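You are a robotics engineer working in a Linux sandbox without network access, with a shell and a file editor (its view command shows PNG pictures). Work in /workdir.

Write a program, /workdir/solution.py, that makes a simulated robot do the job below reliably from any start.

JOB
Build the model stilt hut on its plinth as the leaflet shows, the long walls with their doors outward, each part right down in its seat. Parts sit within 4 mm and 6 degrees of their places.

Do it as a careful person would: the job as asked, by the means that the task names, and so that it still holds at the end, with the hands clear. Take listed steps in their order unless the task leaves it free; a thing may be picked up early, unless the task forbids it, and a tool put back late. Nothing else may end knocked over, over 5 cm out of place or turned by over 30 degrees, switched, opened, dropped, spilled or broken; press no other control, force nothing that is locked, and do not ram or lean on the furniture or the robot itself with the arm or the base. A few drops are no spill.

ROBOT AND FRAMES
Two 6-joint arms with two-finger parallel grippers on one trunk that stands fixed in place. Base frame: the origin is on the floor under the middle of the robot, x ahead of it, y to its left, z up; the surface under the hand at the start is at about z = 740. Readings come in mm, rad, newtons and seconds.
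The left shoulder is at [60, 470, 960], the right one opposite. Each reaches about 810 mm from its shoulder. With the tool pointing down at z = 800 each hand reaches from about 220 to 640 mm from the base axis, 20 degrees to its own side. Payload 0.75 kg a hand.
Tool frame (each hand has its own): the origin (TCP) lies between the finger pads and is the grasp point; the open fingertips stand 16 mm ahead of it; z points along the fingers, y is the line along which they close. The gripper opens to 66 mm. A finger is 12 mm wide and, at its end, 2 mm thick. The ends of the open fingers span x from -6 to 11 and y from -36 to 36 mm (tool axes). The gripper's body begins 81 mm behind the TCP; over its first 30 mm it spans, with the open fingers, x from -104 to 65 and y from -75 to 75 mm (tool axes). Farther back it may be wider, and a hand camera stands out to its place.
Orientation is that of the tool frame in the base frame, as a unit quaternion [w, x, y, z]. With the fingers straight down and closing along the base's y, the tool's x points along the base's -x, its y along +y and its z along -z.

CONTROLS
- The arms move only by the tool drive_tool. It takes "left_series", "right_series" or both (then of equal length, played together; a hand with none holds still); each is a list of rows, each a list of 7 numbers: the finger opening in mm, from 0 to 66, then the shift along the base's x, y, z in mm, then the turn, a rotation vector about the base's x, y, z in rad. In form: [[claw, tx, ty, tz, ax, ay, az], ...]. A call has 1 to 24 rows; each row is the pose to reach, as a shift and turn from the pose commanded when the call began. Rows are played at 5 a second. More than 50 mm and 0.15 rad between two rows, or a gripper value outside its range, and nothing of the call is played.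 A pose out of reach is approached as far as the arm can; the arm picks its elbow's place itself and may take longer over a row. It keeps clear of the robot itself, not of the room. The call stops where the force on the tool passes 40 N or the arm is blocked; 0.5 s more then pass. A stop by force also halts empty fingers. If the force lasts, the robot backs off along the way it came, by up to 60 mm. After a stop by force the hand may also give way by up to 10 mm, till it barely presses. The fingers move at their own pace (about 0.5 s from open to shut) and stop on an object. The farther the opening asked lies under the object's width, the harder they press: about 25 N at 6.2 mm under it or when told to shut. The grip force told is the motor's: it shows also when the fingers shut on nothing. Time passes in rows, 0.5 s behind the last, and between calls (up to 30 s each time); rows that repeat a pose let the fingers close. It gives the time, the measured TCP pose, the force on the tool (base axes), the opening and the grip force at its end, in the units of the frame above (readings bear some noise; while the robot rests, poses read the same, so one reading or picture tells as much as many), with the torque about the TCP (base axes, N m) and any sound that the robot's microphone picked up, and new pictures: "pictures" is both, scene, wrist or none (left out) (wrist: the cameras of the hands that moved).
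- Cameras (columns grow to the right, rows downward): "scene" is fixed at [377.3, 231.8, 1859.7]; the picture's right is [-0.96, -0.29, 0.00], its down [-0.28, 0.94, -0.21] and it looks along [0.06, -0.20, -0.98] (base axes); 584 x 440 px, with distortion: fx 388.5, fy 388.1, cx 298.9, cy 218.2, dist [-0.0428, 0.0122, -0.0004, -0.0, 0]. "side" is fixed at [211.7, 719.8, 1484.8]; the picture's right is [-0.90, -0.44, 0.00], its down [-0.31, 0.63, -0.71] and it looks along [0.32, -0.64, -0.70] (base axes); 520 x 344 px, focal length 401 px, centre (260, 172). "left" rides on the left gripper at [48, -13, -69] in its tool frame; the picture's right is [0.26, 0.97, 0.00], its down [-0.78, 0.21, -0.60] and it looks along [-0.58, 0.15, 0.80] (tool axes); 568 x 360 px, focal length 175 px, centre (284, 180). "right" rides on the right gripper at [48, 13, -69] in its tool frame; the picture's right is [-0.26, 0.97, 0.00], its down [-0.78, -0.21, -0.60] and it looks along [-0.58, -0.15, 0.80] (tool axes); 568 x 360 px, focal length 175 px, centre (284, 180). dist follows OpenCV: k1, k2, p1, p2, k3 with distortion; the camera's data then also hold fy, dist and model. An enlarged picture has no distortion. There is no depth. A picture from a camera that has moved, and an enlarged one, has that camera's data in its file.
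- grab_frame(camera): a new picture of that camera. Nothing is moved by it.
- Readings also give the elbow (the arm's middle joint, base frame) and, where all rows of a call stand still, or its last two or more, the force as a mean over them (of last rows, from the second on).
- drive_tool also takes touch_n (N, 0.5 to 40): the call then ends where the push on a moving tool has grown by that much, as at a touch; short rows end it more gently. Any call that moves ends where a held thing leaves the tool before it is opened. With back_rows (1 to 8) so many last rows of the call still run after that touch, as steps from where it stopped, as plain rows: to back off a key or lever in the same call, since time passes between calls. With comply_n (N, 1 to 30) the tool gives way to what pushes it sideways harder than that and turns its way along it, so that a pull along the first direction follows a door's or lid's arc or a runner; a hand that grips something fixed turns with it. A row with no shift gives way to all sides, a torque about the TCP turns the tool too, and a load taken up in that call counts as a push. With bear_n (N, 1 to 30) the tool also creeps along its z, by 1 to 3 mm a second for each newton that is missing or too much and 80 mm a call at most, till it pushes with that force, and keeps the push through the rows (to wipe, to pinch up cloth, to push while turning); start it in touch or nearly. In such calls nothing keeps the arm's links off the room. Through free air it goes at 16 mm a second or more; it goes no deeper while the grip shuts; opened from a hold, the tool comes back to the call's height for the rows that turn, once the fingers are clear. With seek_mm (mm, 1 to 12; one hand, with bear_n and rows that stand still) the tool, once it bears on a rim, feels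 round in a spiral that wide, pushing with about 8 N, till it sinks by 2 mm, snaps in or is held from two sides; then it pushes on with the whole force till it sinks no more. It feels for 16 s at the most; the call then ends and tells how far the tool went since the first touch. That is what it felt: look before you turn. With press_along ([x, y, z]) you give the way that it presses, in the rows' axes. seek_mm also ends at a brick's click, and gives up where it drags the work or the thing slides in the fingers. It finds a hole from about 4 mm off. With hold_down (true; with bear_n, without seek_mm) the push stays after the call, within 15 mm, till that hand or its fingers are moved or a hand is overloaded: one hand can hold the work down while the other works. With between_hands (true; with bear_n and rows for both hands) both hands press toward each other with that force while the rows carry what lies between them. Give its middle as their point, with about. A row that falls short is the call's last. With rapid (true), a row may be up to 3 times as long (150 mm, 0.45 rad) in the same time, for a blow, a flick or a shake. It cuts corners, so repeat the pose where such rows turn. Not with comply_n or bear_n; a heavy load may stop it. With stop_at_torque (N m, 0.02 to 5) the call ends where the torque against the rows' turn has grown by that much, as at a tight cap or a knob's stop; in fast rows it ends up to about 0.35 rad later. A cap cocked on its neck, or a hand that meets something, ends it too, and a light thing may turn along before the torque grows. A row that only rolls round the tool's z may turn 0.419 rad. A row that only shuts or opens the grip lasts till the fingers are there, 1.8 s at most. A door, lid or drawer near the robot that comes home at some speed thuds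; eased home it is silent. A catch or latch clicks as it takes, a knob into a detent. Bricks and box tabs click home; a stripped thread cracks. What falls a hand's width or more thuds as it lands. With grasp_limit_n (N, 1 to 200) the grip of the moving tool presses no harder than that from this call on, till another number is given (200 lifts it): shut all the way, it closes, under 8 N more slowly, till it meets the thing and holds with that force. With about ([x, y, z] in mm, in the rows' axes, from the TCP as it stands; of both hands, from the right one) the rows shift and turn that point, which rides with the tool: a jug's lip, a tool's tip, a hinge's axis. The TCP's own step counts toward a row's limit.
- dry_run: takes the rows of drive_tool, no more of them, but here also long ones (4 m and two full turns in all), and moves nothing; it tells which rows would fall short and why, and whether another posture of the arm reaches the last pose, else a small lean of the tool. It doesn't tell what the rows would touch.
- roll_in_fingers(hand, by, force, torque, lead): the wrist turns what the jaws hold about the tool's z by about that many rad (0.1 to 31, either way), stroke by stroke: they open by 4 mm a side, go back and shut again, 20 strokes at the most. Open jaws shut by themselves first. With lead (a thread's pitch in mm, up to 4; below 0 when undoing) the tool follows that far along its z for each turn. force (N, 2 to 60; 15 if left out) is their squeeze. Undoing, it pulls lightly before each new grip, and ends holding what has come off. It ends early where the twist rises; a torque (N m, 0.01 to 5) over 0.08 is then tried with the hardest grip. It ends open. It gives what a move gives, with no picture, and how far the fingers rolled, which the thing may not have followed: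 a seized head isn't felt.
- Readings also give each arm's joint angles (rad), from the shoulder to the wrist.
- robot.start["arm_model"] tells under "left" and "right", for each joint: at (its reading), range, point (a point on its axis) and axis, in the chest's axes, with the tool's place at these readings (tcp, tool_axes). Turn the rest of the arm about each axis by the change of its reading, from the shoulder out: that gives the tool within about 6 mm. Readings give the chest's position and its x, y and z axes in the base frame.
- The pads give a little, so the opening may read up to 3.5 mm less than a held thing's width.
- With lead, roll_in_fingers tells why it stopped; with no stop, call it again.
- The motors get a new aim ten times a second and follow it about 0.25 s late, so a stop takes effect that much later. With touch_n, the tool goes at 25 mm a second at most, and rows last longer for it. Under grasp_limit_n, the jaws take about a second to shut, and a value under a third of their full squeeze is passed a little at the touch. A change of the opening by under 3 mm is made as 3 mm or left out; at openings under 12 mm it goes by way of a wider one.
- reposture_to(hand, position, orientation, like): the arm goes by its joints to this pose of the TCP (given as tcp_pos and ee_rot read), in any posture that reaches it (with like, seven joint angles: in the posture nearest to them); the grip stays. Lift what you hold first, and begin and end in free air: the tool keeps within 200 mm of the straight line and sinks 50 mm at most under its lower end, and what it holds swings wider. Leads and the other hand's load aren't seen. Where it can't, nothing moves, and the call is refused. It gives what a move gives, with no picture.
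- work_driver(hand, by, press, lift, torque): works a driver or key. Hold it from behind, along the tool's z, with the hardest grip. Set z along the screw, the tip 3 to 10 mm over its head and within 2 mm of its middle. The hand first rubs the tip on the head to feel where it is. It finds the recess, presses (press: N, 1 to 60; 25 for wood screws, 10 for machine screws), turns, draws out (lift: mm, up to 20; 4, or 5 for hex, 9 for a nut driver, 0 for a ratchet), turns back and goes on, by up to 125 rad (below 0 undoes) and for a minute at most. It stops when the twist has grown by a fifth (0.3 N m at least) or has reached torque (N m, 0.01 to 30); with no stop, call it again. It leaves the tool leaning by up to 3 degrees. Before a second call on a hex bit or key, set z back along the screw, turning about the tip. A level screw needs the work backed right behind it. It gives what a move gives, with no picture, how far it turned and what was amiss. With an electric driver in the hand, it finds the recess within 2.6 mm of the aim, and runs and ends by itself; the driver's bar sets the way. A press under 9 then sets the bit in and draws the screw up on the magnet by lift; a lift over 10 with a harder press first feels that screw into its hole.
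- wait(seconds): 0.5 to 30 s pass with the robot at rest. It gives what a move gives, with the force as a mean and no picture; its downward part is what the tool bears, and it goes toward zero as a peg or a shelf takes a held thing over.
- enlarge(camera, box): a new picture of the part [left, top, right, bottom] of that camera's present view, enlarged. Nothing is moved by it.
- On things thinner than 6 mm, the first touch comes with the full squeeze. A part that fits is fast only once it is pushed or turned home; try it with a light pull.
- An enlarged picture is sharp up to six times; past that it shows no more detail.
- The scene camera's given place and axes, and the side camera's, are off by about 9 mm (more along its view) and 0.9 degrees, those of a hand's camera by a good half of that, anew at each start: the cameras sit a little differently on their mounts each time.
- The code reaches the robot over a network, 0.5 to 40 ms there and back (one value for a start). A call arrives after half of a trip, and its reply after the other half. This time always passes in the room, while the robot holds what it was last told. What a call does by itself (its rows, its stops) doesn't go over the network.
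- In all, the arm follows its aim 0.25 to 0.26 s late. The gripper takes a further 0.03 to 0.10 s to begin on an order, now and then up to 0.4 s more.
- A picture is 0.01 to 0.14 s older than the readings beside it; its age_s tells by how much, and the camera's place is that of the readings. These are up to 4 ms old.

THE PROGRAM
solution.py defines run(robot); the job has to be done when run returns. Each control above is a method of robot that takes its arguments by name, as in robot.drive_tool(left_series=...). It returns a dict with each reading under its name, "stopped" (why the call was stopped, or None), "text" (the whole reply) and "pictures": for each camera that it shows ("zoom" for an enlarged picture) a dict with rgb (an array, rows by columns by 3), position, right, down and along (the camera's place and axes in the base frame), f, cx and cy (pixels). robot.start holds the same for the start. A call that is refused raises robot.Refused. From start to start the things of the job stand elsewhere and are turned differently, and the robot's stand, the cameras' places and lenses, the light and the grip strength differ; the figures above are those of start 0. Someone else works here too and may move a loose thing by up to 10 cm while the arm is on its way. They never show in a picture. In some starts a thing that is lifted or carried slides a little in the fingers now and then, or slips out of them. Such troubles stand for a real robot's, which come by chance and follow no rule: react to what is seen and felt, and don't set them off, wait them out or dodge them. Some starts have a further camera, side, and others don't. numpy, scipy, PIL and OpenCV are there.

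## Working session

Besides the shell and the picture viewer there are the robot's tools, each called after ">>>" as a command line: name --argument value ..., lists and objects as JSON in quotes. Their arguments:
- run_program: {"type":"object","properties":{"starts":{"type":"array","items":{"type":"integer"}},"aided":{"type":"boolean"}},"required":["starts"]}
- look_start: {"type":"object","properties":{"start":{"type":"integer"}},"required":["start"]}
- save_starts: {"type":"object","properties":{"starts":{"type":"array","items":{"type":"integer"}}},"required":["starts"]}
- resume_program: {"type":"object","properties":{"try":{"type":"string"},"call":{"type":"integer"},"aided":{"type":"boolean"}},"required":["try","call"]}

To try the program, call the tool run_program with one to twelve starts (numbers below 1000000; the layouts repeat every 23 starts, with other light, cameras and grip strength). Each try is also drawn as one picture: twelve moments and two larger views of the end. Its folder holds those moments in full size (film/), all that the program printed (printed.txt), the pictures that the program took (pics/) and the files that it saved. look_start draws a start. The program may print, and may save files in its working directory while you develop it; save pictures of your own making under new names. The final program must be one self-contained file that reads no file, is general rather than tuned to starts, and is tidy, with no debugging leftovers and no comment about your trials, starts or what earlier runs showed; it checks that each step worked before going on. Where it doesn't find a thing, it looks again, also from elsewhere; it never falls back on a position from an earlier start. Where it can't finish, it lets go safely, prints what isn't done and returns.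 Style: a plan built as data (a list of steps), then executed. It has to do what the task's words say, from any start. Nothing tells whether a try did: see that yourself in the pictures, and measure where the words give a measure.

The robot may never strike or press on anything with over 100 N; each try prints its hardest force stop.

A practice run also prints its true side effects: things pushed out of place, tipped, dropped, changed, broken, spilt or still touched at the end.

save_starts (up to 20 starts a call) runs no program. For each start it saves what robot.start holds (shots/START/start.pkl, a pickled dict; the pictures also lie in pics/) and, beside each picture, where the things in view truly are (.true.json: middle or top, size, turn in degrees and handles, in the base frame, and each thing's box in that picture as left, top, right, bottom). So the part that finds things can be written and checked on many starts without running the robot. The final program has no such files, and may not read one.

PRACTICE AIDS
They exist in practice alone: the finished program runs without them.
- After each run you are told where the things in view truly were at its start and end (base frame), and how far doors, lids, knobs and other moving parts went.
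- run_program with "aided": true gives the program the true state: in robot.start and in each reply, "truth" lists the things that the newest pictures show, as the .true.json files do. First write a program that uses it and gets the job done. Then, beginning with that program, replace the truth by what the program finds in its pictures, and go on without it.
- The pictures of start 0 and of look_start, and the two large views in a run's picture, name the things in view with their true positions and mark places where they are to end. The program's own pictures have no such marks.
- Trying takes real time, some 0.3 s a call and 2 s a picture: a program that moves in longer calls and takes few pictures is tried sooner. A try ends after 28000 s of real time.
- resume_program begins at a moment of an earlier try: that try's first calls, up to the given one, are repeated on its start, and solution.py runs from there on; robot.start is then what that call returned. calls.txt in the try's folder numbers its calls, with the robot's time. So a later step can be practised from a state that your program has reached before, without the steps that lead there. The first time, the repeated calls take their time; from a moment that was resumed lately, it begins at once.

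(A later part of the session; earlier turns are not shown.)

```bash
cd /workdir; cat dev/m11_build.py; cat dev/harness.py dev/runner.py
```

```text
from m10_choose import *
# ---------------------------------------------------------------- the job

TOUR = [((380, 300, 960), -30, 0, 0), ((420, 120, 950), -45, 25, 80), ((470, 200, 960), 0, 30, -100),
        ((400, 60, 950), -80, 30, 0), ((450, 250, 950), -20, 20, 160)]
SEARCH = [((480, 260, 960), 0, 0, 0), ((480, 260, 960), -90, 0, 0), ((400, 330, 960), 90, 0, 0), ((330, 230, 1000), -40, 0, 180),
          ((470, 60, 1000), -60, 25, 90)]
TALLEST = TABLE_Z + 125
UNWEDGED = 2.2  # how much higher a fingertip stays over the gap between two parts, lest it sticks in it


class Builder:
    def __init__(self, robot):
        self.site = Site(robot)
        self.hands = [Hand(self.site, name) for name in ("left", "right")]
        self.planner, self.stages = Planner(self.site, self.hands), leaflet_stages()
        self.seats, self.hauled = [seat for stage in self.stages for seat in stage], np.eye(4)
        self.laid = self.vain_searches = 0

    def use(self, hand):
        for other in self.hands:
            if other is not hand:
                other.park()
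        return hand

    @property
    def loose(self):
        return [part for part in self.site.named(*KIT) if part.parent is not self.site.plinth]

    # ---- finding out where things are

    def survey(self):
        for hand in self.hands:
            hand.repost(hand.joints(hand.parking))
        self.site.things.clear()
        self.site.first_survey()
        return True

    def calibrate(self, hand):
        self.use(hand).travel(hand.aimed((400, 330, 1000), -20, 0, 0))
        sightings = 0
        for opening in (30, WIDEST):
            hand.set_opening(opening)
            self.site.sight_fingers(hand)
        for view in TOUR:
            hand.travel(hand.aimed(*view))
            sightings += self.site.sight_room(hand)
        return sightings >= 3

    def go_to_see(self, part):
        """Takes a hand to where its camera has a good and new view of a part; tells which, if any."""
        def worth(option):
            hand, tool = option
            camera = Frame(tool @ hand.camera.local)
            shown = Outline(Shot(self.site.lenses[hand.name], camera), [part], self.site.things).weight.sum()
            return shown * min(norm(camera.world[:3, 3] - hand.camera.world[:3, 3]), 70)

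        top = np.r_[part.middle[:2], max(part.corners[:, 2].max() + 30, TALLEST)]
        hand, tool = max(self.planner.pointings(top, (0, 40, 90, 150), 50, 10), key=worth, default=(None, None))
        if hand:
            self.use(hand).travel(tool, 50)
        return hand

    def examine(self):
        """Takes a close look at the doubtful parts and sets aside those that aren't clearly there."""
        for part in [part for part in self.loose if not part.sure]:
            hand = self.go_to_see(part)
            note("== examine", part.name, part.world[:3, 3])  # dev
            if not (hand and hand.behold(part, part.middle, 5.0) and part.support > 0.72):
                note("  refuted")  # dev
                self.site.forget(part)
                self.site.refuted.append(part)

    def take_stock(self):
        """Brings the map up to date: from above and then, for what that doesn't show, with the hands' cameras."""
        site = self.site
        self.use(None)
        tints = site.panorama("scene", site.scene)
        site.follow_plinth(tints)
        site.check(tints)
        site.suspects = [thing for thing in site.suspects if thing.parent is site.plinth]
        for _ in range(3):
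            site.complete(tints)
            refuted = len(site.refuted)
            self.examine()
            if len(site.refuted) == refuted:
                break
        for hand, view in itertools.product(self.hands, SEARCH) if self.vain_searches < 3 else ():
            if not site.whole:
                tool = hand.aimed(*view)
                self.use(hand).travel(lifted(hand, tool, max(hand.intrusion(hand.relief(), tool[None], 12, WIDEST)[0] + 30, 0)), WIDEST)
                note("== search", hand.name, view)  # dev
                if site.sight_room(hand):
                    site.complete(site.panorama(hand.name, Frame(hand.camera.world)), hand.fingers)
                    self.examine()
        site.reinstate()
        self.vain_searches = 0 if site.whole else self.vain_searches + 1

    def empty_hands(self):
        for hand in self.hands:
            hand.set_squeeze(FIRM)
            hand.relax()
            if hand.held:
                hand.feel_down(self.planner.refuge(hand))
            elif hand.opening < hand.width - 2:
                hand.set_opening(hand.width + 8)

    def regroup(self):
        self.empty_hands()
        self.take_stock()

    def find_parts(self):
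        self.take_stock()
        return True

    # ---- moving the plinth

    @property
    def origin(self):
        """Where the plinth would stand had the robot not moved it."""
        return self.site.plinth.world @ inverse(self.hauled)

    def clearances(self, rooms, but=()):
        """Carries that take loose parts out of these rooms."""
        parts = [part for part in self.loose if part.parent is None and part not in but and any(common_area(part, room) for room in rooms)]
        parts.sort(key=lambda part: min(norm(part.middle - room.middle) for room in rooms))
        return (self.planner.aside(part, rooms) for part in parts)

    def slide_plinth(self, hand, point, shift, gap=0.0):
        """Takes a point of the plinth along with a hand that is at it, or so far from it, and keeps count of how far it has gone."""
        plinth, way = self.site.plinth, unit(shift)
        origin, before, start = self.origin, plinth.world, hand.hand.world[:3, 3] + gap * way
        try:
            hand.haul(shift + gap * way)
        finally:
            plinth.local = dragged(before, point, (hand.hand.world[:3, 3] - start) * (1, 1, 0))
            self.hauled = inverse(origin) @ plinth.world
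        if gap:
            hand.move(shifted(hand.hand.world, -gap * way), learn=False)
        hand.let_go(plinth)
        self.take_stock()
        self.hauled = inverse(origin) @ plinth.world
        note("  hauled", gap_between(self.origin, plinth.world) * [1, 1, 1, 57, 57, 57])  # dev

    def drag(self, haul):
        note("== HAUL", haul.hand.name, "cost", haul.cost, "tilt", lean_of(-haul.grasp) / DEG, *haul.place, haul.part.world[:3, 3], yaw_of(haul.part.world) / DEG)  # dev
        self.use(haul.hand).close_on(haul.part, haul.grasp, haul.width, 7.0)
        self.slide_plinth(haul.hand, *haul.place)

    def shove(self, push):
        note("== PUSH", push.hand.name, "cost", push.cost, "tilt", lean_of(-push.grasp) / DEG, push.place)  # dev
        self.use(push.hand).get_beside(push.part, shifted(push.grasp, -8 * unit(push.place @ push.part.world[:3, :3])))
        self.slide_plinth(push.hand, np.zeros(3), push.place, 8.0)

    def draw_plinth_near(self):
        haul = self.planner.nearer(self.origin, self.in_order(self.stages))
        if np.isinf(haul.cost):
            return True
        carries = list(self.clearances(self.planner.swept(*haul.place)))
        if not carries:
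            self.drag(haul)
        elif np.isfinite(cheapest(carries).cost):
            self.make(cheapest(carries))
        else:
            raise Trouble("there is no room to draw the plinth nearer")
        return False

    def lay_ready(self):
        """Moves a part early if the hut would later be in the way of taking it or passing it on; tells whether none is left."""
        for seat, parts, things, cost in self.planner.awkward_seats(self.in_order(self.stages))[:4 * (self.laid < 5)]:
            at_once, by_plinth = (cheapest(carries) for carries in zip(*(self.planner.ready(seat, part, things) for part in parts)))
            note("== ready", seat.label, cost, at_once.cost, by_plinth.cost)  # dev
            if min(at_once.cost, by_plinth.cost + RELAY_COST) < cost - 1:
                self.laid += 1
                if at_once.cost > by_plinth.cost + RELAY_COST:
                    self.make(by_plinth)
                    at_once = self.planner.ready(seat, by_plinth.part, things)[0]
                if np.isfinite(at_once.cost):
                    self.make(at_once)
                return False
        return True

    def return_plinth(self):
        if in_place(self.origin, self.site.plinth.world, 0.94):
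            return True
        push = self.planner.homeward(self.origin)
        if np.isinf(push.cost):
            raise Trouble("the plinth can't be taken back")
        self.shove(push)
        return False

    # ---- seating parts

    def guided(self, seat, variant):
        """A seat's place, shifted and turned as the parts that guide it are seen to stand."""
        if not seat.guides:
            return self.site.plinth.world @ variant
        given = np.array([(x, y, variant[2, 3] + seat.depth) for _, (x, y) in seat.guides])
        seen = np.array([apply(guide.part.local @ inverse(guide.part.home), point) for (guide, _), point in zip(seat.guides, given)])
        turn = rot_z(math.asin(np.cross(unit(given[1] - given[0]), unit(seen[1] - seen[0]))[2]))
        return self.site.plinth.world @ pose((seen.mean(0) - turn @ given.mean(0)) * (1, 1, 0), turn) @ variant

    def insert(self, hand, seat, variant):
        """Sinks the held part into its seat, as deep as the fingers have room for, and lets go once it is seen to be in."""
        part, opening = hand.held, Opening(seat)
        feet = np.array([apply(inverse(variant), (x, y, variant[2, 3])) for _, (x, y) in seat.guides] or [(0, 0, 0)])
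        mouth = lambda: raised(self.guided(seat, variant), seat.depth)
        for _ in range(5):
            hand.bring(mouth())
            tool = hand.holding(self.guided(seat, variant))[None]
            (cost,), (lift,) = rate_tools(hand, hand.relief(), tool, np.array([hand.width + 5]), seat.depth + 8, seat.spare, 0.4)
            if np.isinf(cost):
                raise Trouble(f"there is no room to seat the {seat.label} as it is held")
            lift = min(lift + UNWEDGED, seat.spare) if lift > 2 else lift
            hand.align(mouth, feet, 0.8)
            hand.set_squeeze(SOFT if seat.tippy else FIRM)
            place, stop = self.guided(seat, variant), opening.inside if seat.tippy else lift
            felt = hand.peck(place, feet, opening)
            if felt < opening.inside + 1.5 and not seat.tippy:
                felt = hand.sink(raised(place @ pose(opening.likeliest()), lift), feet, 1.5 * (lift == 0)) + lift
            hand.check_hold((0.3, 0.5), (2, 4))
            seen = apply(inverse(self.guided(seat, variant)) @ part.world, feet)
            note("  rests", felt, "seen", (seen - feet).round(1).tolist(), "lift", lift)  # dev
            if max(felt, seen[:, 2].max()) < max(stop + 2, 0.45 * seat.depth):
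                break
            hand.rise(seat.depth - felt + 10)
            hand.set_squeeze(FIRM)
        else:
            raise Trouble(f"the {seat.label} doesn't go in")
        if stop > lift:
            hand.sink(raised(place @ pose(opening.likeliest()), lift + 0.5), feet, 0.0, seat.push)
        hand.release()
        part.parent, part.local, part.home, seat.part = self.site.plinth, variant, variant, part
        self.settle(hand, seat)

    def burdens(self, seat):
        """The filled seats whose parts are guided by this one's or lie over it."""
        return [other for other in self.seats if other.part and (
            seat in dict(other.guides) or other.place[2, 3] > seat.place[2, 3] and common_area(seat.part, other.part) > 400)]

    def unseat(self, seat):
        """Takes the part of a seat, and those on it, for loose ones again."""
        while self.burdens(seat):
            self.unseat(self.burdens(seat)[0])
        seat.part.attach(None)
        seat.part.sure, seat.part = False, None

    def judge(self, hand, seat):
        """Looks at a seated part: how far it is off sideways and how far it stands proud, as shares of what may be."""
        part = seat.part
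        part.local = part.home
        support = hand.look(part.middle, part, spread(0.7, 0.7, 1, 1), spread(1, 1.5, 6, 4), spread(5, 8, 8, 10))
        off = abs(twist_between(part.home, part.local)) / (2.2, 2.2, 1.8, 3 * DEG, 3 * DEG, 3 * DEG)
        off[5] *= part.name != "stilt"
        note("  seated", support, twist_between(part.home, part.local) * [1, 1, 1, 57, 57, 57])  # dev
        return (off[[0, 1, 5]].max(), off[2:5].max()) if support > 0.45 else (np.inf, np.inf)

    def settle(self, hand, seat):
        """Makes sure, from a second side if in doubt, that a part is right down in its seat; presses it home or takes it for loose."""
        part = seat.part
        for leniency, second in ((1.0, False), (1.2, True), (1.4, False), (1.6, True)):
            if second:
                hand = self.go_to_see(part) or hand
            sideways, proud = self.judge(hand, seat)
            if max(sideways, proud) < leniency:
                return
            if leniency == 1.2 and sideways < 1.6 and not seat.tippy:
                top = apply(part.world, (0, 0, seat.top))
                for hand, tool in self.planner.pointings(top + 5 * UP, (0,), 0, 20)[:1]:
                    self.use(hand).press(part, inverse(part.world) @ raised(tool, -5))
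        self.unseat(seat)
        raise Trouble(f"the {seat.label} isn't right in its seat")

    def follow_up(self):
        """Sees to the things that a look has found amiss."""
        site = self.site
        if any(thing.parent is not site.plinth for thing in site.suspects if thing in site.things):
            note("== suspects", [thing.name for thing in site.suspects])  # dev
            self.take_stock()
        for seat in self.seats[::-1]:
            if seat.part in site.suspects and not self.burdens(seat):
                note("== suspect", seat.label)  # dev
                hand = self.go_to_see(seat.part)
                if hand:
                    self.settle(hand, seat)
        site.suspects.clear()

    def in_order(self, stages):
        """The empty seats of these steps of the leaflet, the farther ones of each first."""
        return [seat for stage in stages for seat in sorted(stage, key=lambda seat: -(self.site.plinth.world @ seat.place)[0, 3]) if not seat.part]

    def next_carry(self):
        """The carry that best furthers the leaflet's first unfinished step; what lies on other things goes first."""
        planner, loose = self.planner, self.loose
        seats = next(seats for stage in self.stages if (seats := self.in_order([stage])))
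        fitting = lambda seat, parts: [part for part in parts if part.name == seat.kind]
        litter = [part for part in loose if part.parent is None and part.corners[:, 2].min() > TABLE_Z + 8
                  or common_area(part, self.site.plinth) > 150]
        litter.sort(key=lambda part: -part.middle[2])
        wanted = [part for seat in seats for part in fitting(seat, loose)]
        hemmed = [part for part in wanted if not planner.takes(part, STANDING, self.hands[0].relief(part), False)]
        around = lambda parts: [Body("room", CLEARING, upright(*part.middle[:2], TABLE_Z)) for part in parts]
        options = itertools.chain(
            (planner.toward(seat, litter) for seat in seats if len(litter) == 1 and fitting(seat, litter)),
            (planner.aside(part) for part in litter),
            (planner.toward(seat, fitting(seat, loose)) for seat in seats),
            self.clearances(around(hemmed), wanted), self.clearances([HANDOVER] + around(wanted), wanted))
        return next((carry for carry in options if np.isfinite(carry.cost)), NO_CARRY)

    def make(self, carry):
        hand = self.use(carry.hand)
        note("==", carry.seat.label if carry.seat else "RELAY " + carry.part.name, hand.name, "cost", carry.cost, "tilt", lean_of(-carry.grasp) / DEG, "at", carry.grasp[:3, 3], "" if np.allclose(carry.grasp, carry.entry) else "LEANED", "t", max(h.reply["t"] for h in self.hands))  # dev
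        hand.pick(carry.part, carry.grasp, carry.entry, carry.width)
        if carry.seat:
            self.insert(hand, carry.seat, carry.place)
        else:
            hand.put_down(carry.place)

    def build(self, count):
        """Makes one carry toward having so many parts in their seats; tells whether they are."""
        seated = lambda: sum(seat.part is not None for seat in self.seats) >= count
        if not seated():
            carry = self.next_carry()
            if carry.hand:
                self.make(carry)
            elif self.draw_plinth_near():
                raise Trouble(f"no part can be brought to the place of the {self.in_order(self.stages)[0].label}")
        self.follow_up()
        return seated()

    def inspect(self):
        """Looks once more at all that lies on top; tells whether the hut is whole."""
        if not self.build(len(self.seats)):
            return False
        for seat in self.seats:
            if not self.burdens(seat):
                hand = self.go_to_see(seat.part)
                note("== inspect", seat.label)  # dev
                if hand:
                    self.settle(hand, seat)
        return True

    def finish(self):
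        self.empty_hands()
        self.use(None)
        return True


Step = collections.namedtuple("Step", "title act arguments")


def make_plan(builder):
    """The steps of the job; each one's act tells whether it is done, and is repeated till it is."""
    plan = [Step("look over the table", builder.survey, ())]
    plan += [Step(f"find out where the {hand.name} hand truly is", builder.calibrate, (hand,)) for hand in builder.hands]
    plan += [Step("find all the parts", builder.find_parts, ()), Step("draw the plinth within reach", builder.draw_plinth_near, ()),
             Step("lay awkward parts ready", builder.lay_ready, ())]
    plan += [Step(f"seat part {i + 1} ({seat.kind})", builder.build, (i + 1,)) for i, seat in enumerate(builder.seats)]
    return plan + [Step("put the plinth back", builder.return_plinth, ()), Step("inspect the hut", builder.inspect, ()),
                   Step("take the hands clear", builder.finish, ())]


def carry_out(builder, step):
    """Repeats a step till it is done, regrouping after any trouble; tells whether it got done."""
    troubles, shaken = 0, False
    for _ in range(30):
        try:
            if shaken:
                builder.regroup()
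            shaken, builder.planner.whim = False, 0.3 * troubles
            if step.act(*step.arguments):
                return True
        except (Trouble, builder.site.robot.Refused) as trouble:
            print(f"{step.title}: {trouble}")
            note("TROUBLE", trouble)  # dev
            troubles, shaken = troubles + 1, bool(builder.site.named("plinth"))
            if troubles > 8:
                break
    return False


def run(robot):
    builder = Builder(robot)
    plan = make_plan(builder)
    for i, step in enumerate(plan):
        if not carry_out(builder, step):
            carry_out(builder, plan[-1])
            print("Not done:", "; ".join(left.title for left in plan[i:-1] or plan[-1:]))
            return
    print("The hut is built.")
"dev runner with checkpoints"
import pickle, glob, os, traceback, time, json
import m3_kit, tracing
class P(pickle.Pickler):
    def persistent_id(s,o):
        if o is s.robot: return 'robot'
        for k,v in m3_kit.SHAPES.items():
            if o is v: return 'shape:'+k
class U(pickle.Unpickler):
    def persistent_load(s,i): return s.robot if i=='robot' else m3_kit.SHAPES[i[6:]]
def save(robot,obj,name):
    with open(name,'wb') as f: p=P(f); p.robot=robot; p.dump(obj)
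def load(robot,name):
    with open(name,'rb') as f: u=U(f); u.robot=robot; return u.load()
class Counting:
    "wraps the robot, counts calls"
    def __init__(s,robot,n=0): s._r=robot; s.n=n; s.start=robot.start; s.Refused=robot.Refused; s.truth=robot.start.get('truth')
    def __getattr__(s,k):
        f=getattr(s._r,k)
        def g(**a):
            if time.time()-tracing.T0>3600: raise RuntimeError('dev time cap')
            s.n+=1; r=f(**a); record(s,k,a,r); s.truth=r.get('truth',s.truth)
            if r.get('stopped') or 'sound' in r.get('text','') or 'heard' in r.get('text',''): tracing.note('! call',s.n,k,repr(r.get('stopped')),'|',' / '.join(l for l in r['text'].split('\n') if not l.startswith(('left_','right_','chest','t:')))[:300])
            return r
        return g

def record(s,k,a,r):
    keep={n:(v.tolist() if hasattr(v,'tolist') else v) for n,v in r.items() if n.startswith(('left_','right_')) or n in('t','stopped')}
    b=getattr(s,'builder',None) if 'builder' in s.__dict__ else None
    st={h.name:dict(command=h.command.tolist(),slack=h.slack.state.tolist(),held=h.held and h.held.name) for h in b.hands} if b else None
    with open('calls.jsonl','a') as f: f.write(json.dumps([s.n,k,a,keep,st])+'\n')
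import sys; sys.path.insert(0,'/workdir/dev')
from m11_build import *
import harness, traceback, os, json
def run(robot):
    cfg=json.load(open('/workdir/dev/cfg.json'))
    robot=harness.Counting(robot); first=0
    if robot.start['t']>0:
        first=cfg['step']; b,robot.n=harness.load(robot,'/workdir/runs/%s/ck%02d.pkl'%(cfg['run'],first))
    else: b=Builder(robot)
    robot.builder=b; robot.chaos=cfg.get('chaos')
    plan=make_plan(b)
    for i,step in list(enumerate(plan))[first:cfg.get('last',99)]:
        harness.save(robot,(b,robot.n),'ck%02d.pkl'%i); note('STEP',i,step.title.replace(' ','_')[-12:],'call',robot.n)
        try:
            if not carry_out(b,step): note('TROUBLE gave up'); print('gave up',step.title); break
        except Exception: note(traceback.format_exc()); print('crash'); break
```

```bash
cd /workdir; cat dev/t42.py dev/t43.py dev/tracing.py dev/brief.sh dev/zm.py dev/ed.py; ls runs/048_start55 | head -50
```

```text
"rows of one call as tool positions"
import sys,json; sys.path.insert(0,'/workdir/dev')
from m6_arm import *
np.set_printoptions(suppress=True,precision=1,linewidth=220)
for l in open('runs/%s/calls.jsonl'%sys.argv[1]):
    n,k,a,r,st=json.loads(l)
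    if str(n) in sys.argv[2:]:
        for name in ('left','right'):
            if name+'_series' in a:
                c=np.array(st[name]['command'])
                for i,row in enumerate(a[name+'_series']):
                    R=rot(row[4:])@c[:3,:3]; print(n,name,i+1,row[0],c[:3,3]+row[1:4],R[:,2].round(2).tolist(),R[:,1].round(2).tolist())
                print(r['t'],r['stopped'],r[name+'_tcp_pos'],r[name+'_grip_width'],r[name+'_finger_force'],r[name+'_contact_force'])
"load a checkpoint offline"
import sys,time; sys.path.insert(0,'/workdir/dev')
from m11_build import *
import harness,tracing; tracing.quiet[0]=True
class Dummy:
    class Refused(Exception): pass
def ck(run,step): return harness.load(Dummy(),'/workdir/runs/%s/ck%02d.pkl'%(run,step))[0]
def top(b,name,extra=()):
    k=1.0; im=np.full((760,1400,3),255,np.uint8); P=lambda p:np.c_[700-p[:,1],900-p[:,0]].astype(np.int32)
    for t in [b.site.table]+sorted(b.site.things,key=lambda t:t.middle[2])+list(extra):
        h=cv2.convexHull(P(t.corners)); c=PALETTE[t.shape.solids[0].material][::-1].tolist()
        if t in extra: cv2.polylines(im,[h],True,(255,0,255),1)
        else: cv2.fillConvexPoly(im,h,c); cv2.polylines(im,[h],True,(0,0,0),1)
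    cv2.imwrite('/workdir/v/'+name,im)
if __name__=='__main__':
    b=ck('044_start46',12); p=b.planner; s=b.site
    print(s.table.world[:3,3],yaw_of(s.table.world)/DEG,s.plinth.world[:3,3])
    seat=b.in_order(b.stages)[0]; part=s.named('deck')[0]; relief=b.hands[0].relief(part)
    fin=p.finals(seat,relief)
    for h,g in fin.items(): print(h.name,g.costs,[round(lean_of(-t)/DEG) for t in g.tools])
    pl=p.free_places(part,STANDING); print(len(pl))
    takes={h:g.varied() for h,g in p.takes(part,STANDING,relief,False).items()}
    a=p.best_at(pl,relief,takes)[0]; c=p.best_at(pl,relief,fin)[0]; ok=np.isfinite(a+c); print(np.isfinite(a).sum(),np.isfinite(c).sum(),ok.sum(),np.sort((a+c)[ok])[:20])
    top(b,'a.png',[Body('deck',part.shape,m) for m in pl[ok][:40]])
import numpy as np, cv2, os, time
np.set_printoptions(suppress=True,precision=2,linewidth=200)
_out=None; count=[0]; T0=time.time(); quiet=[False]
def note(*a):
    global _out
    if quiet[0]: print(*a); return
    if _out is None: _out=open('log.txt','w')
    print(*[round(float(x),2) if isinstance(x,(float,np.floating)) else x for x in a],file=_out,flush=True)
def draw(o,k):
    im=cv2.resize(o.shot.rgb,None,fx=k,fy=k,interpolation=cv2.INTER_CUBIC).copy()
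    for p,f,s in zip(o.pixel,getattr(o,'found',np.ones(len(o.body))),o.signed):
        c=((0,255,0) if s else (0,255,255)) if f>.5 else ((255,0,0) if s else (255,0,255)); q=(p+.5)*k-.5
        cv2.circle(im,(int(round(q[0]*8)),int(round(q[1]*8))),6,c,-1,shift=3)
    return im
def show(name,fit):
    os.makedirs('fits',exist_ok=True); count[0]+=1
    ims=[draw(o,1) for o in fit.outlines]
    if not ims: return
    h=max(i.shape[0] for i in ims); im=np.hstack([np.pad(i,((0,h-i.shape[0]),(0,0),(0,0))) for i in ims])
    cv2.imwrite('fits/%03d_%s.jpg'%(count[0],name),im[...,::-1],[cv2.IMWRITE_JPEG_QUALITY,92]); note('  #%d %s t%d'%(count[0],name,time.time()-T0))
#!/bin/bash
# brief.sh rundir [first step] [last step] : short view of the log
grep -E "^==|^STEP|rests|seated|pressed|Error|TROUBLE|line [0-9]+|^!|refuted|gone" $1/log.txt | sed -E 's/ at \[[^]]*\]//; s/ guides \[\]//; s/ lift 0.0//; s/\[ +/[/g; s/ +\]/]/g; s/\| t:.*//' | cut -c1-150 | awk -v a=${2:-0} -v b=${3:-99} '/^STEP/{s=$2; if(s>=a&&s<=b) printf "\n%s c%s",$2,$NF;next} s>=a&&s<=b {gsub(/ +/," "); printf " |%s",$0} END{print ""}'
"zm.py out cols scale run ids... : montage of the zoom halves of fit overlays"
import sys,glob,cv2,numpy as np
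out,cols,k,run=sys.argv[1],int(sys.argv[2]),float(sys.argv[3]),sys.argv[4]; ims=[]
for a in sys.argv[5:]:
    if not a.rstrip('wb').isdigit(): run=a; continue
    im=cv2.imread(glob.glob('runs/%s*/fits/%03d_*'%(run,int(a.rstrip('wb'))))[0]); h,w=im.shape[:2]
    if w>1000 and 'look' in glob.glob('runs/%s*/fits/%03d_*'%(run,int(a.rstrip('wb'))))[0]: im=im[:360,:568] if a.endswith('w') else im[:,568:]
    im=cv2.resize(im,None,fx=k,fy=k,interpolation=cv2.INTER_CUBIC if k>1 else cv2.INTER_AREA); cv2.putText(im,a,(4,16),0,.55,(255,0,255),2); ims.append(im)
H=max(i.shape[0] for i in ims); W=max(i.shape[1] for i in ims); ims=[np.pad(i,((0,H-i.shape[0]),(0,W-i.shape[1]),(0,0))) for i in ims]
ims+=[0*ims[0]]*(-len(ims)%cols); cv2.imwrite('v/'+out,np.vstack([np.hstack(ims[i:i+cols]) for i in range(0,len(ims),cols)]),[cv2.IMWRITE_JPEG_QUALITY,90])
def sub(f,a,b,n=1):
    f='/workdir/dev/'+f; s=open(f).read(); assert s.count(a)>=1,(f,a); assert n==0 or s.count(a)==1,('twice',f,a); open(f,'w').write(s.replace(a,b))
calls.jsonl
calls.txt
ck00.pkl
ck01.pkl
ck02.pkl
ck03.pkl
ck04.pkl
ck05.pkl
ck06.pkl
ck07.pkl
ck08.pkl
ck09.pkl
ck10.pkl
ck11.pkl
ck12.pkl
ck13.pkl
ck14.pkl
ck15.pkl
ck16.pkl
ck17.pkl
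ck18.pkl
ck19.pkl
ck20.pkl
ck21.pkl
ck22.pkl
ck23.pkl
film
film.png
fits
log.txt
pics
printed.txt
solution.py
```

```bash
cd /workdir; grep -n "call 1041" -A 60 runs/048_start55/log.txt | cut -c1-220 | head -70; sed -n 1035,1075p runs/048_start55/calls.txt | cut -c1-100
```

```text
1244:! call 1041 drive_tool 'stopped in row 14 (left hand): the held thing left the tool; the commanded pose is now the measured one' | left joints allow a turn about the tool's z of: [5.061, -1.047] / heard: thud / stop
1245-TROUBLE the stairs has slipped out of the fingers
1246-  plinth 1.29 [-0.1   0.25 -0.   -0.01 -0.    0.  ]
1247-stairs [(np.float64(0.95), 408, 92, 755, 90), (np.float64(0.93), 398, 94, 773, 90), (np.float64(0.85), 414, 126, 770, 90)]
1248-  #137 review t1511
1249-== examine stairs [407.73  91.68 755.  ]
1250-  alone 0.39 [-0.   -1.05 -0.16  0.84 -0.   -0.  ]
1251-  alone 0.43 [-2.11  0.21 -0.85 -1.1   1.68  9.58]
1252-  #138 look t1523
1253-  each []
1254-  look stairs [  0.38 251.48] vote 0.93 all [  0.84 759.28] bias [ 0.54  0.18  0.87  0.15 -0.04  0.11] sd [0.05 0.76 0.77 0.38 0.05 0.05]
1255-  refuted
1256-stairs [(np.float64(0.95), 398, 94, 773, 90), (np.float64(0.9), 400, 102, 755, 90), (np.float64(0.88), 424, 90, 769, 131)]
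1257-  #139 review t1536
1258-== examine stairs [397.65  93.84 772.71]
1259-  alone 0.27 [ 0.   -1.79  9.17 -8.72  0.    0.  ]
1260-  alone 0.47 [  2.85   2.48  10.2  -11.21  -1.11  17.26]
1261-  #140 look t1547
1262-  each [('deck', True, 0.55, 16)]
1263-  look stairs [  0.51 256.56] vote 0.83 all [  0.85 713.4 ] bias [ 0.12 -0.32  0.54 -0.05 -0.06 -0.  ] sd [0.71 0.79 0.81 0.42 0.91 0.55]
1264-  refuted
1265-stairs [(np.float64(0.96), 398, 94, 773, 90), (np.float64(0.94), 408, 91, 755, 90), (np.float64(0.86), 421, 75, 770, 90)]
1266-  #141 review t1559
1267-== examine stairs [397.53  94.1  772.7 ]
1268-  alone 0.32 [-0.   -6.38  1.52 -3.49 -0.    0.01]
1269-  alone 0.36 [ 1.96 -7.23  3.24 -8.56  7.42  0.04]
1270-  #142 look t1571
1271-  each []
1272-  look stairs [  0.29 290.04] vote 0.8 all [   0.91 1080.4 ] bias [ 0.79  0.34  0.48  0.04 -0.32  0.05] sd [0.05 0.75 0.78 0.4  0.05 0.05]
1273-  refuted
1274-== search left ((480, 260, 960), 0, 0, 0)
1275-  #143 room t1574
1276-room 0 0.87 [ 0.24 -1.6  -0.18 -0.26  0.13  0.05]
1277-stairs [(np.float64(0.88), 434, 153, 755, 90), (np.float64(0.83), 432, 121, 740, 0), (np.float64(0.77), 438, 154, 770, 90)]
1278-  #144 review t1579
1279-== examine stairs [434.01 152.71 755.  ]
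1280-  alone 0.35 [-0.    6.9   2.49  3.64  0.    0.  ]
1281-  alone 0.39 [-3.5   7.96  3.3   3.28  2.89  3.97]
1282-  #145 look t1586
1283-  each [('wall', True, 0.64, 64), ('wall', True, 0.58, 29)]
1284-  look stairs [  0.33 228.04] vote 0.68 all [   0.87 1239.04] bias [0.3  0.22 0.19 0.15 0.08 0.01] sd [0.05 0.86 0.73 0.46 0.05 0.05]
1285-  refuted
1286-== search left ((480, 260, 960), -90, 0, 0)
1287-  #146 room t1589
1288-room 0 0.83 [ 0.35 -0.55  0.19  0.   -0.01 -0.06]
1289-stairs [(np.float64(0.85), 424, 139, 755, 90), (np.float64(0.79), 409, 92, 755, 90), (np.float64(0.78), 436, 131, 769, 131)]
1290-  #147 review t1603
1291-== examine stairs [424.05 138.67 755.  ]
1292-  alone 0.53 [-0.    6.95 -6.57 -1.74 -0.   -0.  ]
1293-  alone 0.59 [ 1.51  8.3  -7.04 -1.59 -1.7   5.39]
1294-  #148 look t1613
1295-  each []
1296-  look stairs [  0.58 308.52] vote 0.91 all [  0.82 708.36] bias [-0.09  0.5   1.02  0.25 -0.01  0.16] sd [0.9  0.84 0.75 0.35 0.41 0.6 ]
1297-  refuted
1298-== search left ((400, 330, 960), 90, 0, 0)
1299-  #149 room t1617
1300-room 0 0.97 [ 3.09 -4.29 -2.72 -0.9  -0.56 -0.58]
1301-stairs []
1302-  #150 review t1622
1303-== search left ((330, 230, 1000), -40, 0, 180)
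1304-  #151 room t1630
1035 1080.8 s drive_tool
1036 1081.5 s drive_tool
1037 1082.3 s drive_tool
1038 1083.1 s drive_tool
1039 1084.7 s drive_tool
1040 1086.0 s drive_tool
1041 1089.8 s drive_tool
1042 1090.5 s drive_tool
1043 1091.3 s drive_tool
1044 1096.6 s drive_tool
1045 1097.5 s drive_tool
1046 1098.3 s reposture_to
1047 1098.3 s grab_frame
1048 1098.3 s enlarge
1049 1098.3 s enlarge
1050 1098.3 s enlarge
1051 1098.3 s enlarge
1052 1098.3 s enlarge
1053 1098.3 s enlarge
1054 1098.4 s enlarge
1055 1098.4 s enlarge
1056 1098.4 s enlarge
1057 1098.4 s enlarge
1058 1117.9 s drive_tool
1059 1117.9 s grab_frame
1060 1117.9 s enlarge
1061 1133.8 s drive_tool
1062 1133.8 s grab_frame
1063 1133.8 s enlarge
1064 1151.1 s drive_tool
1065 1152.2 s drive_tool
1066 1152.2 s grab_frame
1067 1152.2 s enlarge
1068 1155.4 s drive_tool
1069 1155.4 s grab_frame
1070 1155.7 s grab_frame
1071 1155.7 s enlarge
1072 1155.7 s enlarge
1073 1155.7 s enlarge
1074 1155.7 s enlarge
1075 1164.8 s drive_tool
```

```bash
cd /workdir; cat dev/t51.py; ls runs/048_start55/pics | wc -l; ls runs/048_start55/pics | sed -n 600,640p | tr '\n' ' '; cat runs/048_start55/pics/$(ls runs/048_start55/pics | grep json | tail -1)
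```

```text
"offline survey on recorded pictures: t51.py [-v] runs..."
import sys; sys.path.insert(0,'/workdir/dev')
from m7_site import *
import tracing, glob, json, os, time, m7_site
def pic(f):
    J=json.load(open(f[:-3]+'json')); J['rgb']=cv2.imread(f)[...,::-1].copy(); return J
class Fake:
    def __init__(s,run):
        fs=sorted(glob.glob('runs/%s/pics/*.png'%run),key=lambda f:int(os.path.basename(f).split('_')[0]))
        s.start=dict(pictures={'scene':pic('runs/%s/pics/000_scene.png'%run)})
        k=next(i for i,f in enumerate(fs) if f.endswith('_scene.png') and '/000_' not in f); s.whole=pic(fs[k]); s.tiles=[]
        for f in fs[k+1:]:
            if not f.endswith('zoom.png'): break
            p=pic(f)
            if p['position']!=s.whole['position']: break
            s.tiles.append(p)
    def grab_frame(s,camera): return dict(pictures={camera:s.whole})
    def enlarge(s,camera,box):
        mid=np.array([(box[0]+box[2])/2-s.whole['cx'],(box[1]+box[3])/2-s.whole['cy']])/s.whole['f']
        return dict(pictures=dict(zoom=min(s.tiles,key=lambda t:norm(np.array([292-t['cx'],221-t['cy']])/t['f']-mid))))
NAMES={'hut plinth':'plinth','dark stilt':'stilt','dark beam':'beam','deck board':'deck','long wall':'wall','white end wall':'end','roof half':'roof','white railing':'railing'}
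def truth(run):
    n=int(run.split('start')[1])%23; T=json.load(open(glob.glob('shots/%d/**/*scene.true.json'%n,recursive=True)[0])); T=T['things'] if isinstance(T,dict) else T
    out=[]
    for t in T:
        k=NAMES.get(t['name']) or next((k for k in ('boat','stairs','flag','rack','leaflet') if k in t['name']),None)
        out.append((k or t['name'],np.array(t.get('centre',t.get('middle',[0,0,0]))),t))
    return out
if __name__=='__main__':
    verbose='-v' in sys.argv
    for run in [a for a in sys.argv[1:] if a!='-v']:
        m7_site.note=print if verbose else (lambda *a:None)
        m7_site.show=lambda name,fit: cv2.imwrite('v/s_%s.jpg'%run.split('start')[1],tracing.draw(fit.outlines[0],1)[...,::-1],[1,90])
        t0=time.time(); site=Site(Fake(run))
        try: site.first_survey()
        except Trouble as e: print(run,e); continue
        T=truth(run); pl=next(c for k,c,_ in T if k=='plinth'); off=pl-site.plinth.middle; off[2]=0
        bad=[];weak=[]
        for b in site.named(*KIT):
            d=min([norm((b.middle+off-c)[:2]) for k,c,_ in T if k==b.name],default=-1)
            if d>22: bad.append('%s %.2f'%(b.name,b.rating))
            elif not b.sure: weak.append('%s %.2f'%(b.name,b.rating))
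        lf=site.named('leaflet')[0]; rel=inverse(site.table.world)
        tl=[c for k,c,_ in T if k=='leaflet']
        print(run,'L%d'%(int(run.split('start')[1])%23),'missing',{k:site.lacking(k) for k in KIT if site.lacking(k)},'false',bad,'weak',weak,'table',(site.table.world[:2,3]+off[:2]).round(),round(yaw_of(site.table.world)/DEG,1),'leaf',(rel@lf.world)[:2,3].round(),round(yaw_of(rel@lf.world)/DEG,1),(lf.middle+off-tl[0])[:2].round() if tl else '','%.0fs'%(time.time()-t0),flush=True)
1028
153_zoom.png 157_left.json 157_left.png 158_zoom.json 158_zoom.png 163_scene.json 163_scene.png 164_zoom.json 164_zoom.png 165_zoom.json 165_zoom.png 166_zoom.json 166_zoom.png 167_zoom.json 167_zoom.png 168_zoom.json 168_zoom.png 169_zoom.json 169_zoom.png 170_zoom.json 170_zoom.png 171_zoom.json 171_zoom.png 172_zoom.json 172_zoom.png 173_zoom.json 173_zoom.png 176_left.json 176_left.png 177_zoom.json 177_zoom.png 184_left.json 184_left.png 185_zoom.json 185_zoom.png 209_scene.json 209_scene.png 210_zoom.json 210_zoom.png 211_zoom.json 211_zoom.png {"position": [643.5, -376.7, 888.1], "right": [-0.2879, -0.9268, -0.2413], "down": [-0.9399, 0.3218, -0.1145], "along": [0.1838, 0.1939, -0.9637], "f": 383.8, "cx": 270.8, "cy": 219.5, "age_s": 0.133}
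```

```bash
cd /workdir; python3 dev/zm.py a.jpg 3 0.8 048_start55 138 140 142 145 148 138w
```

```text
(no output)
```

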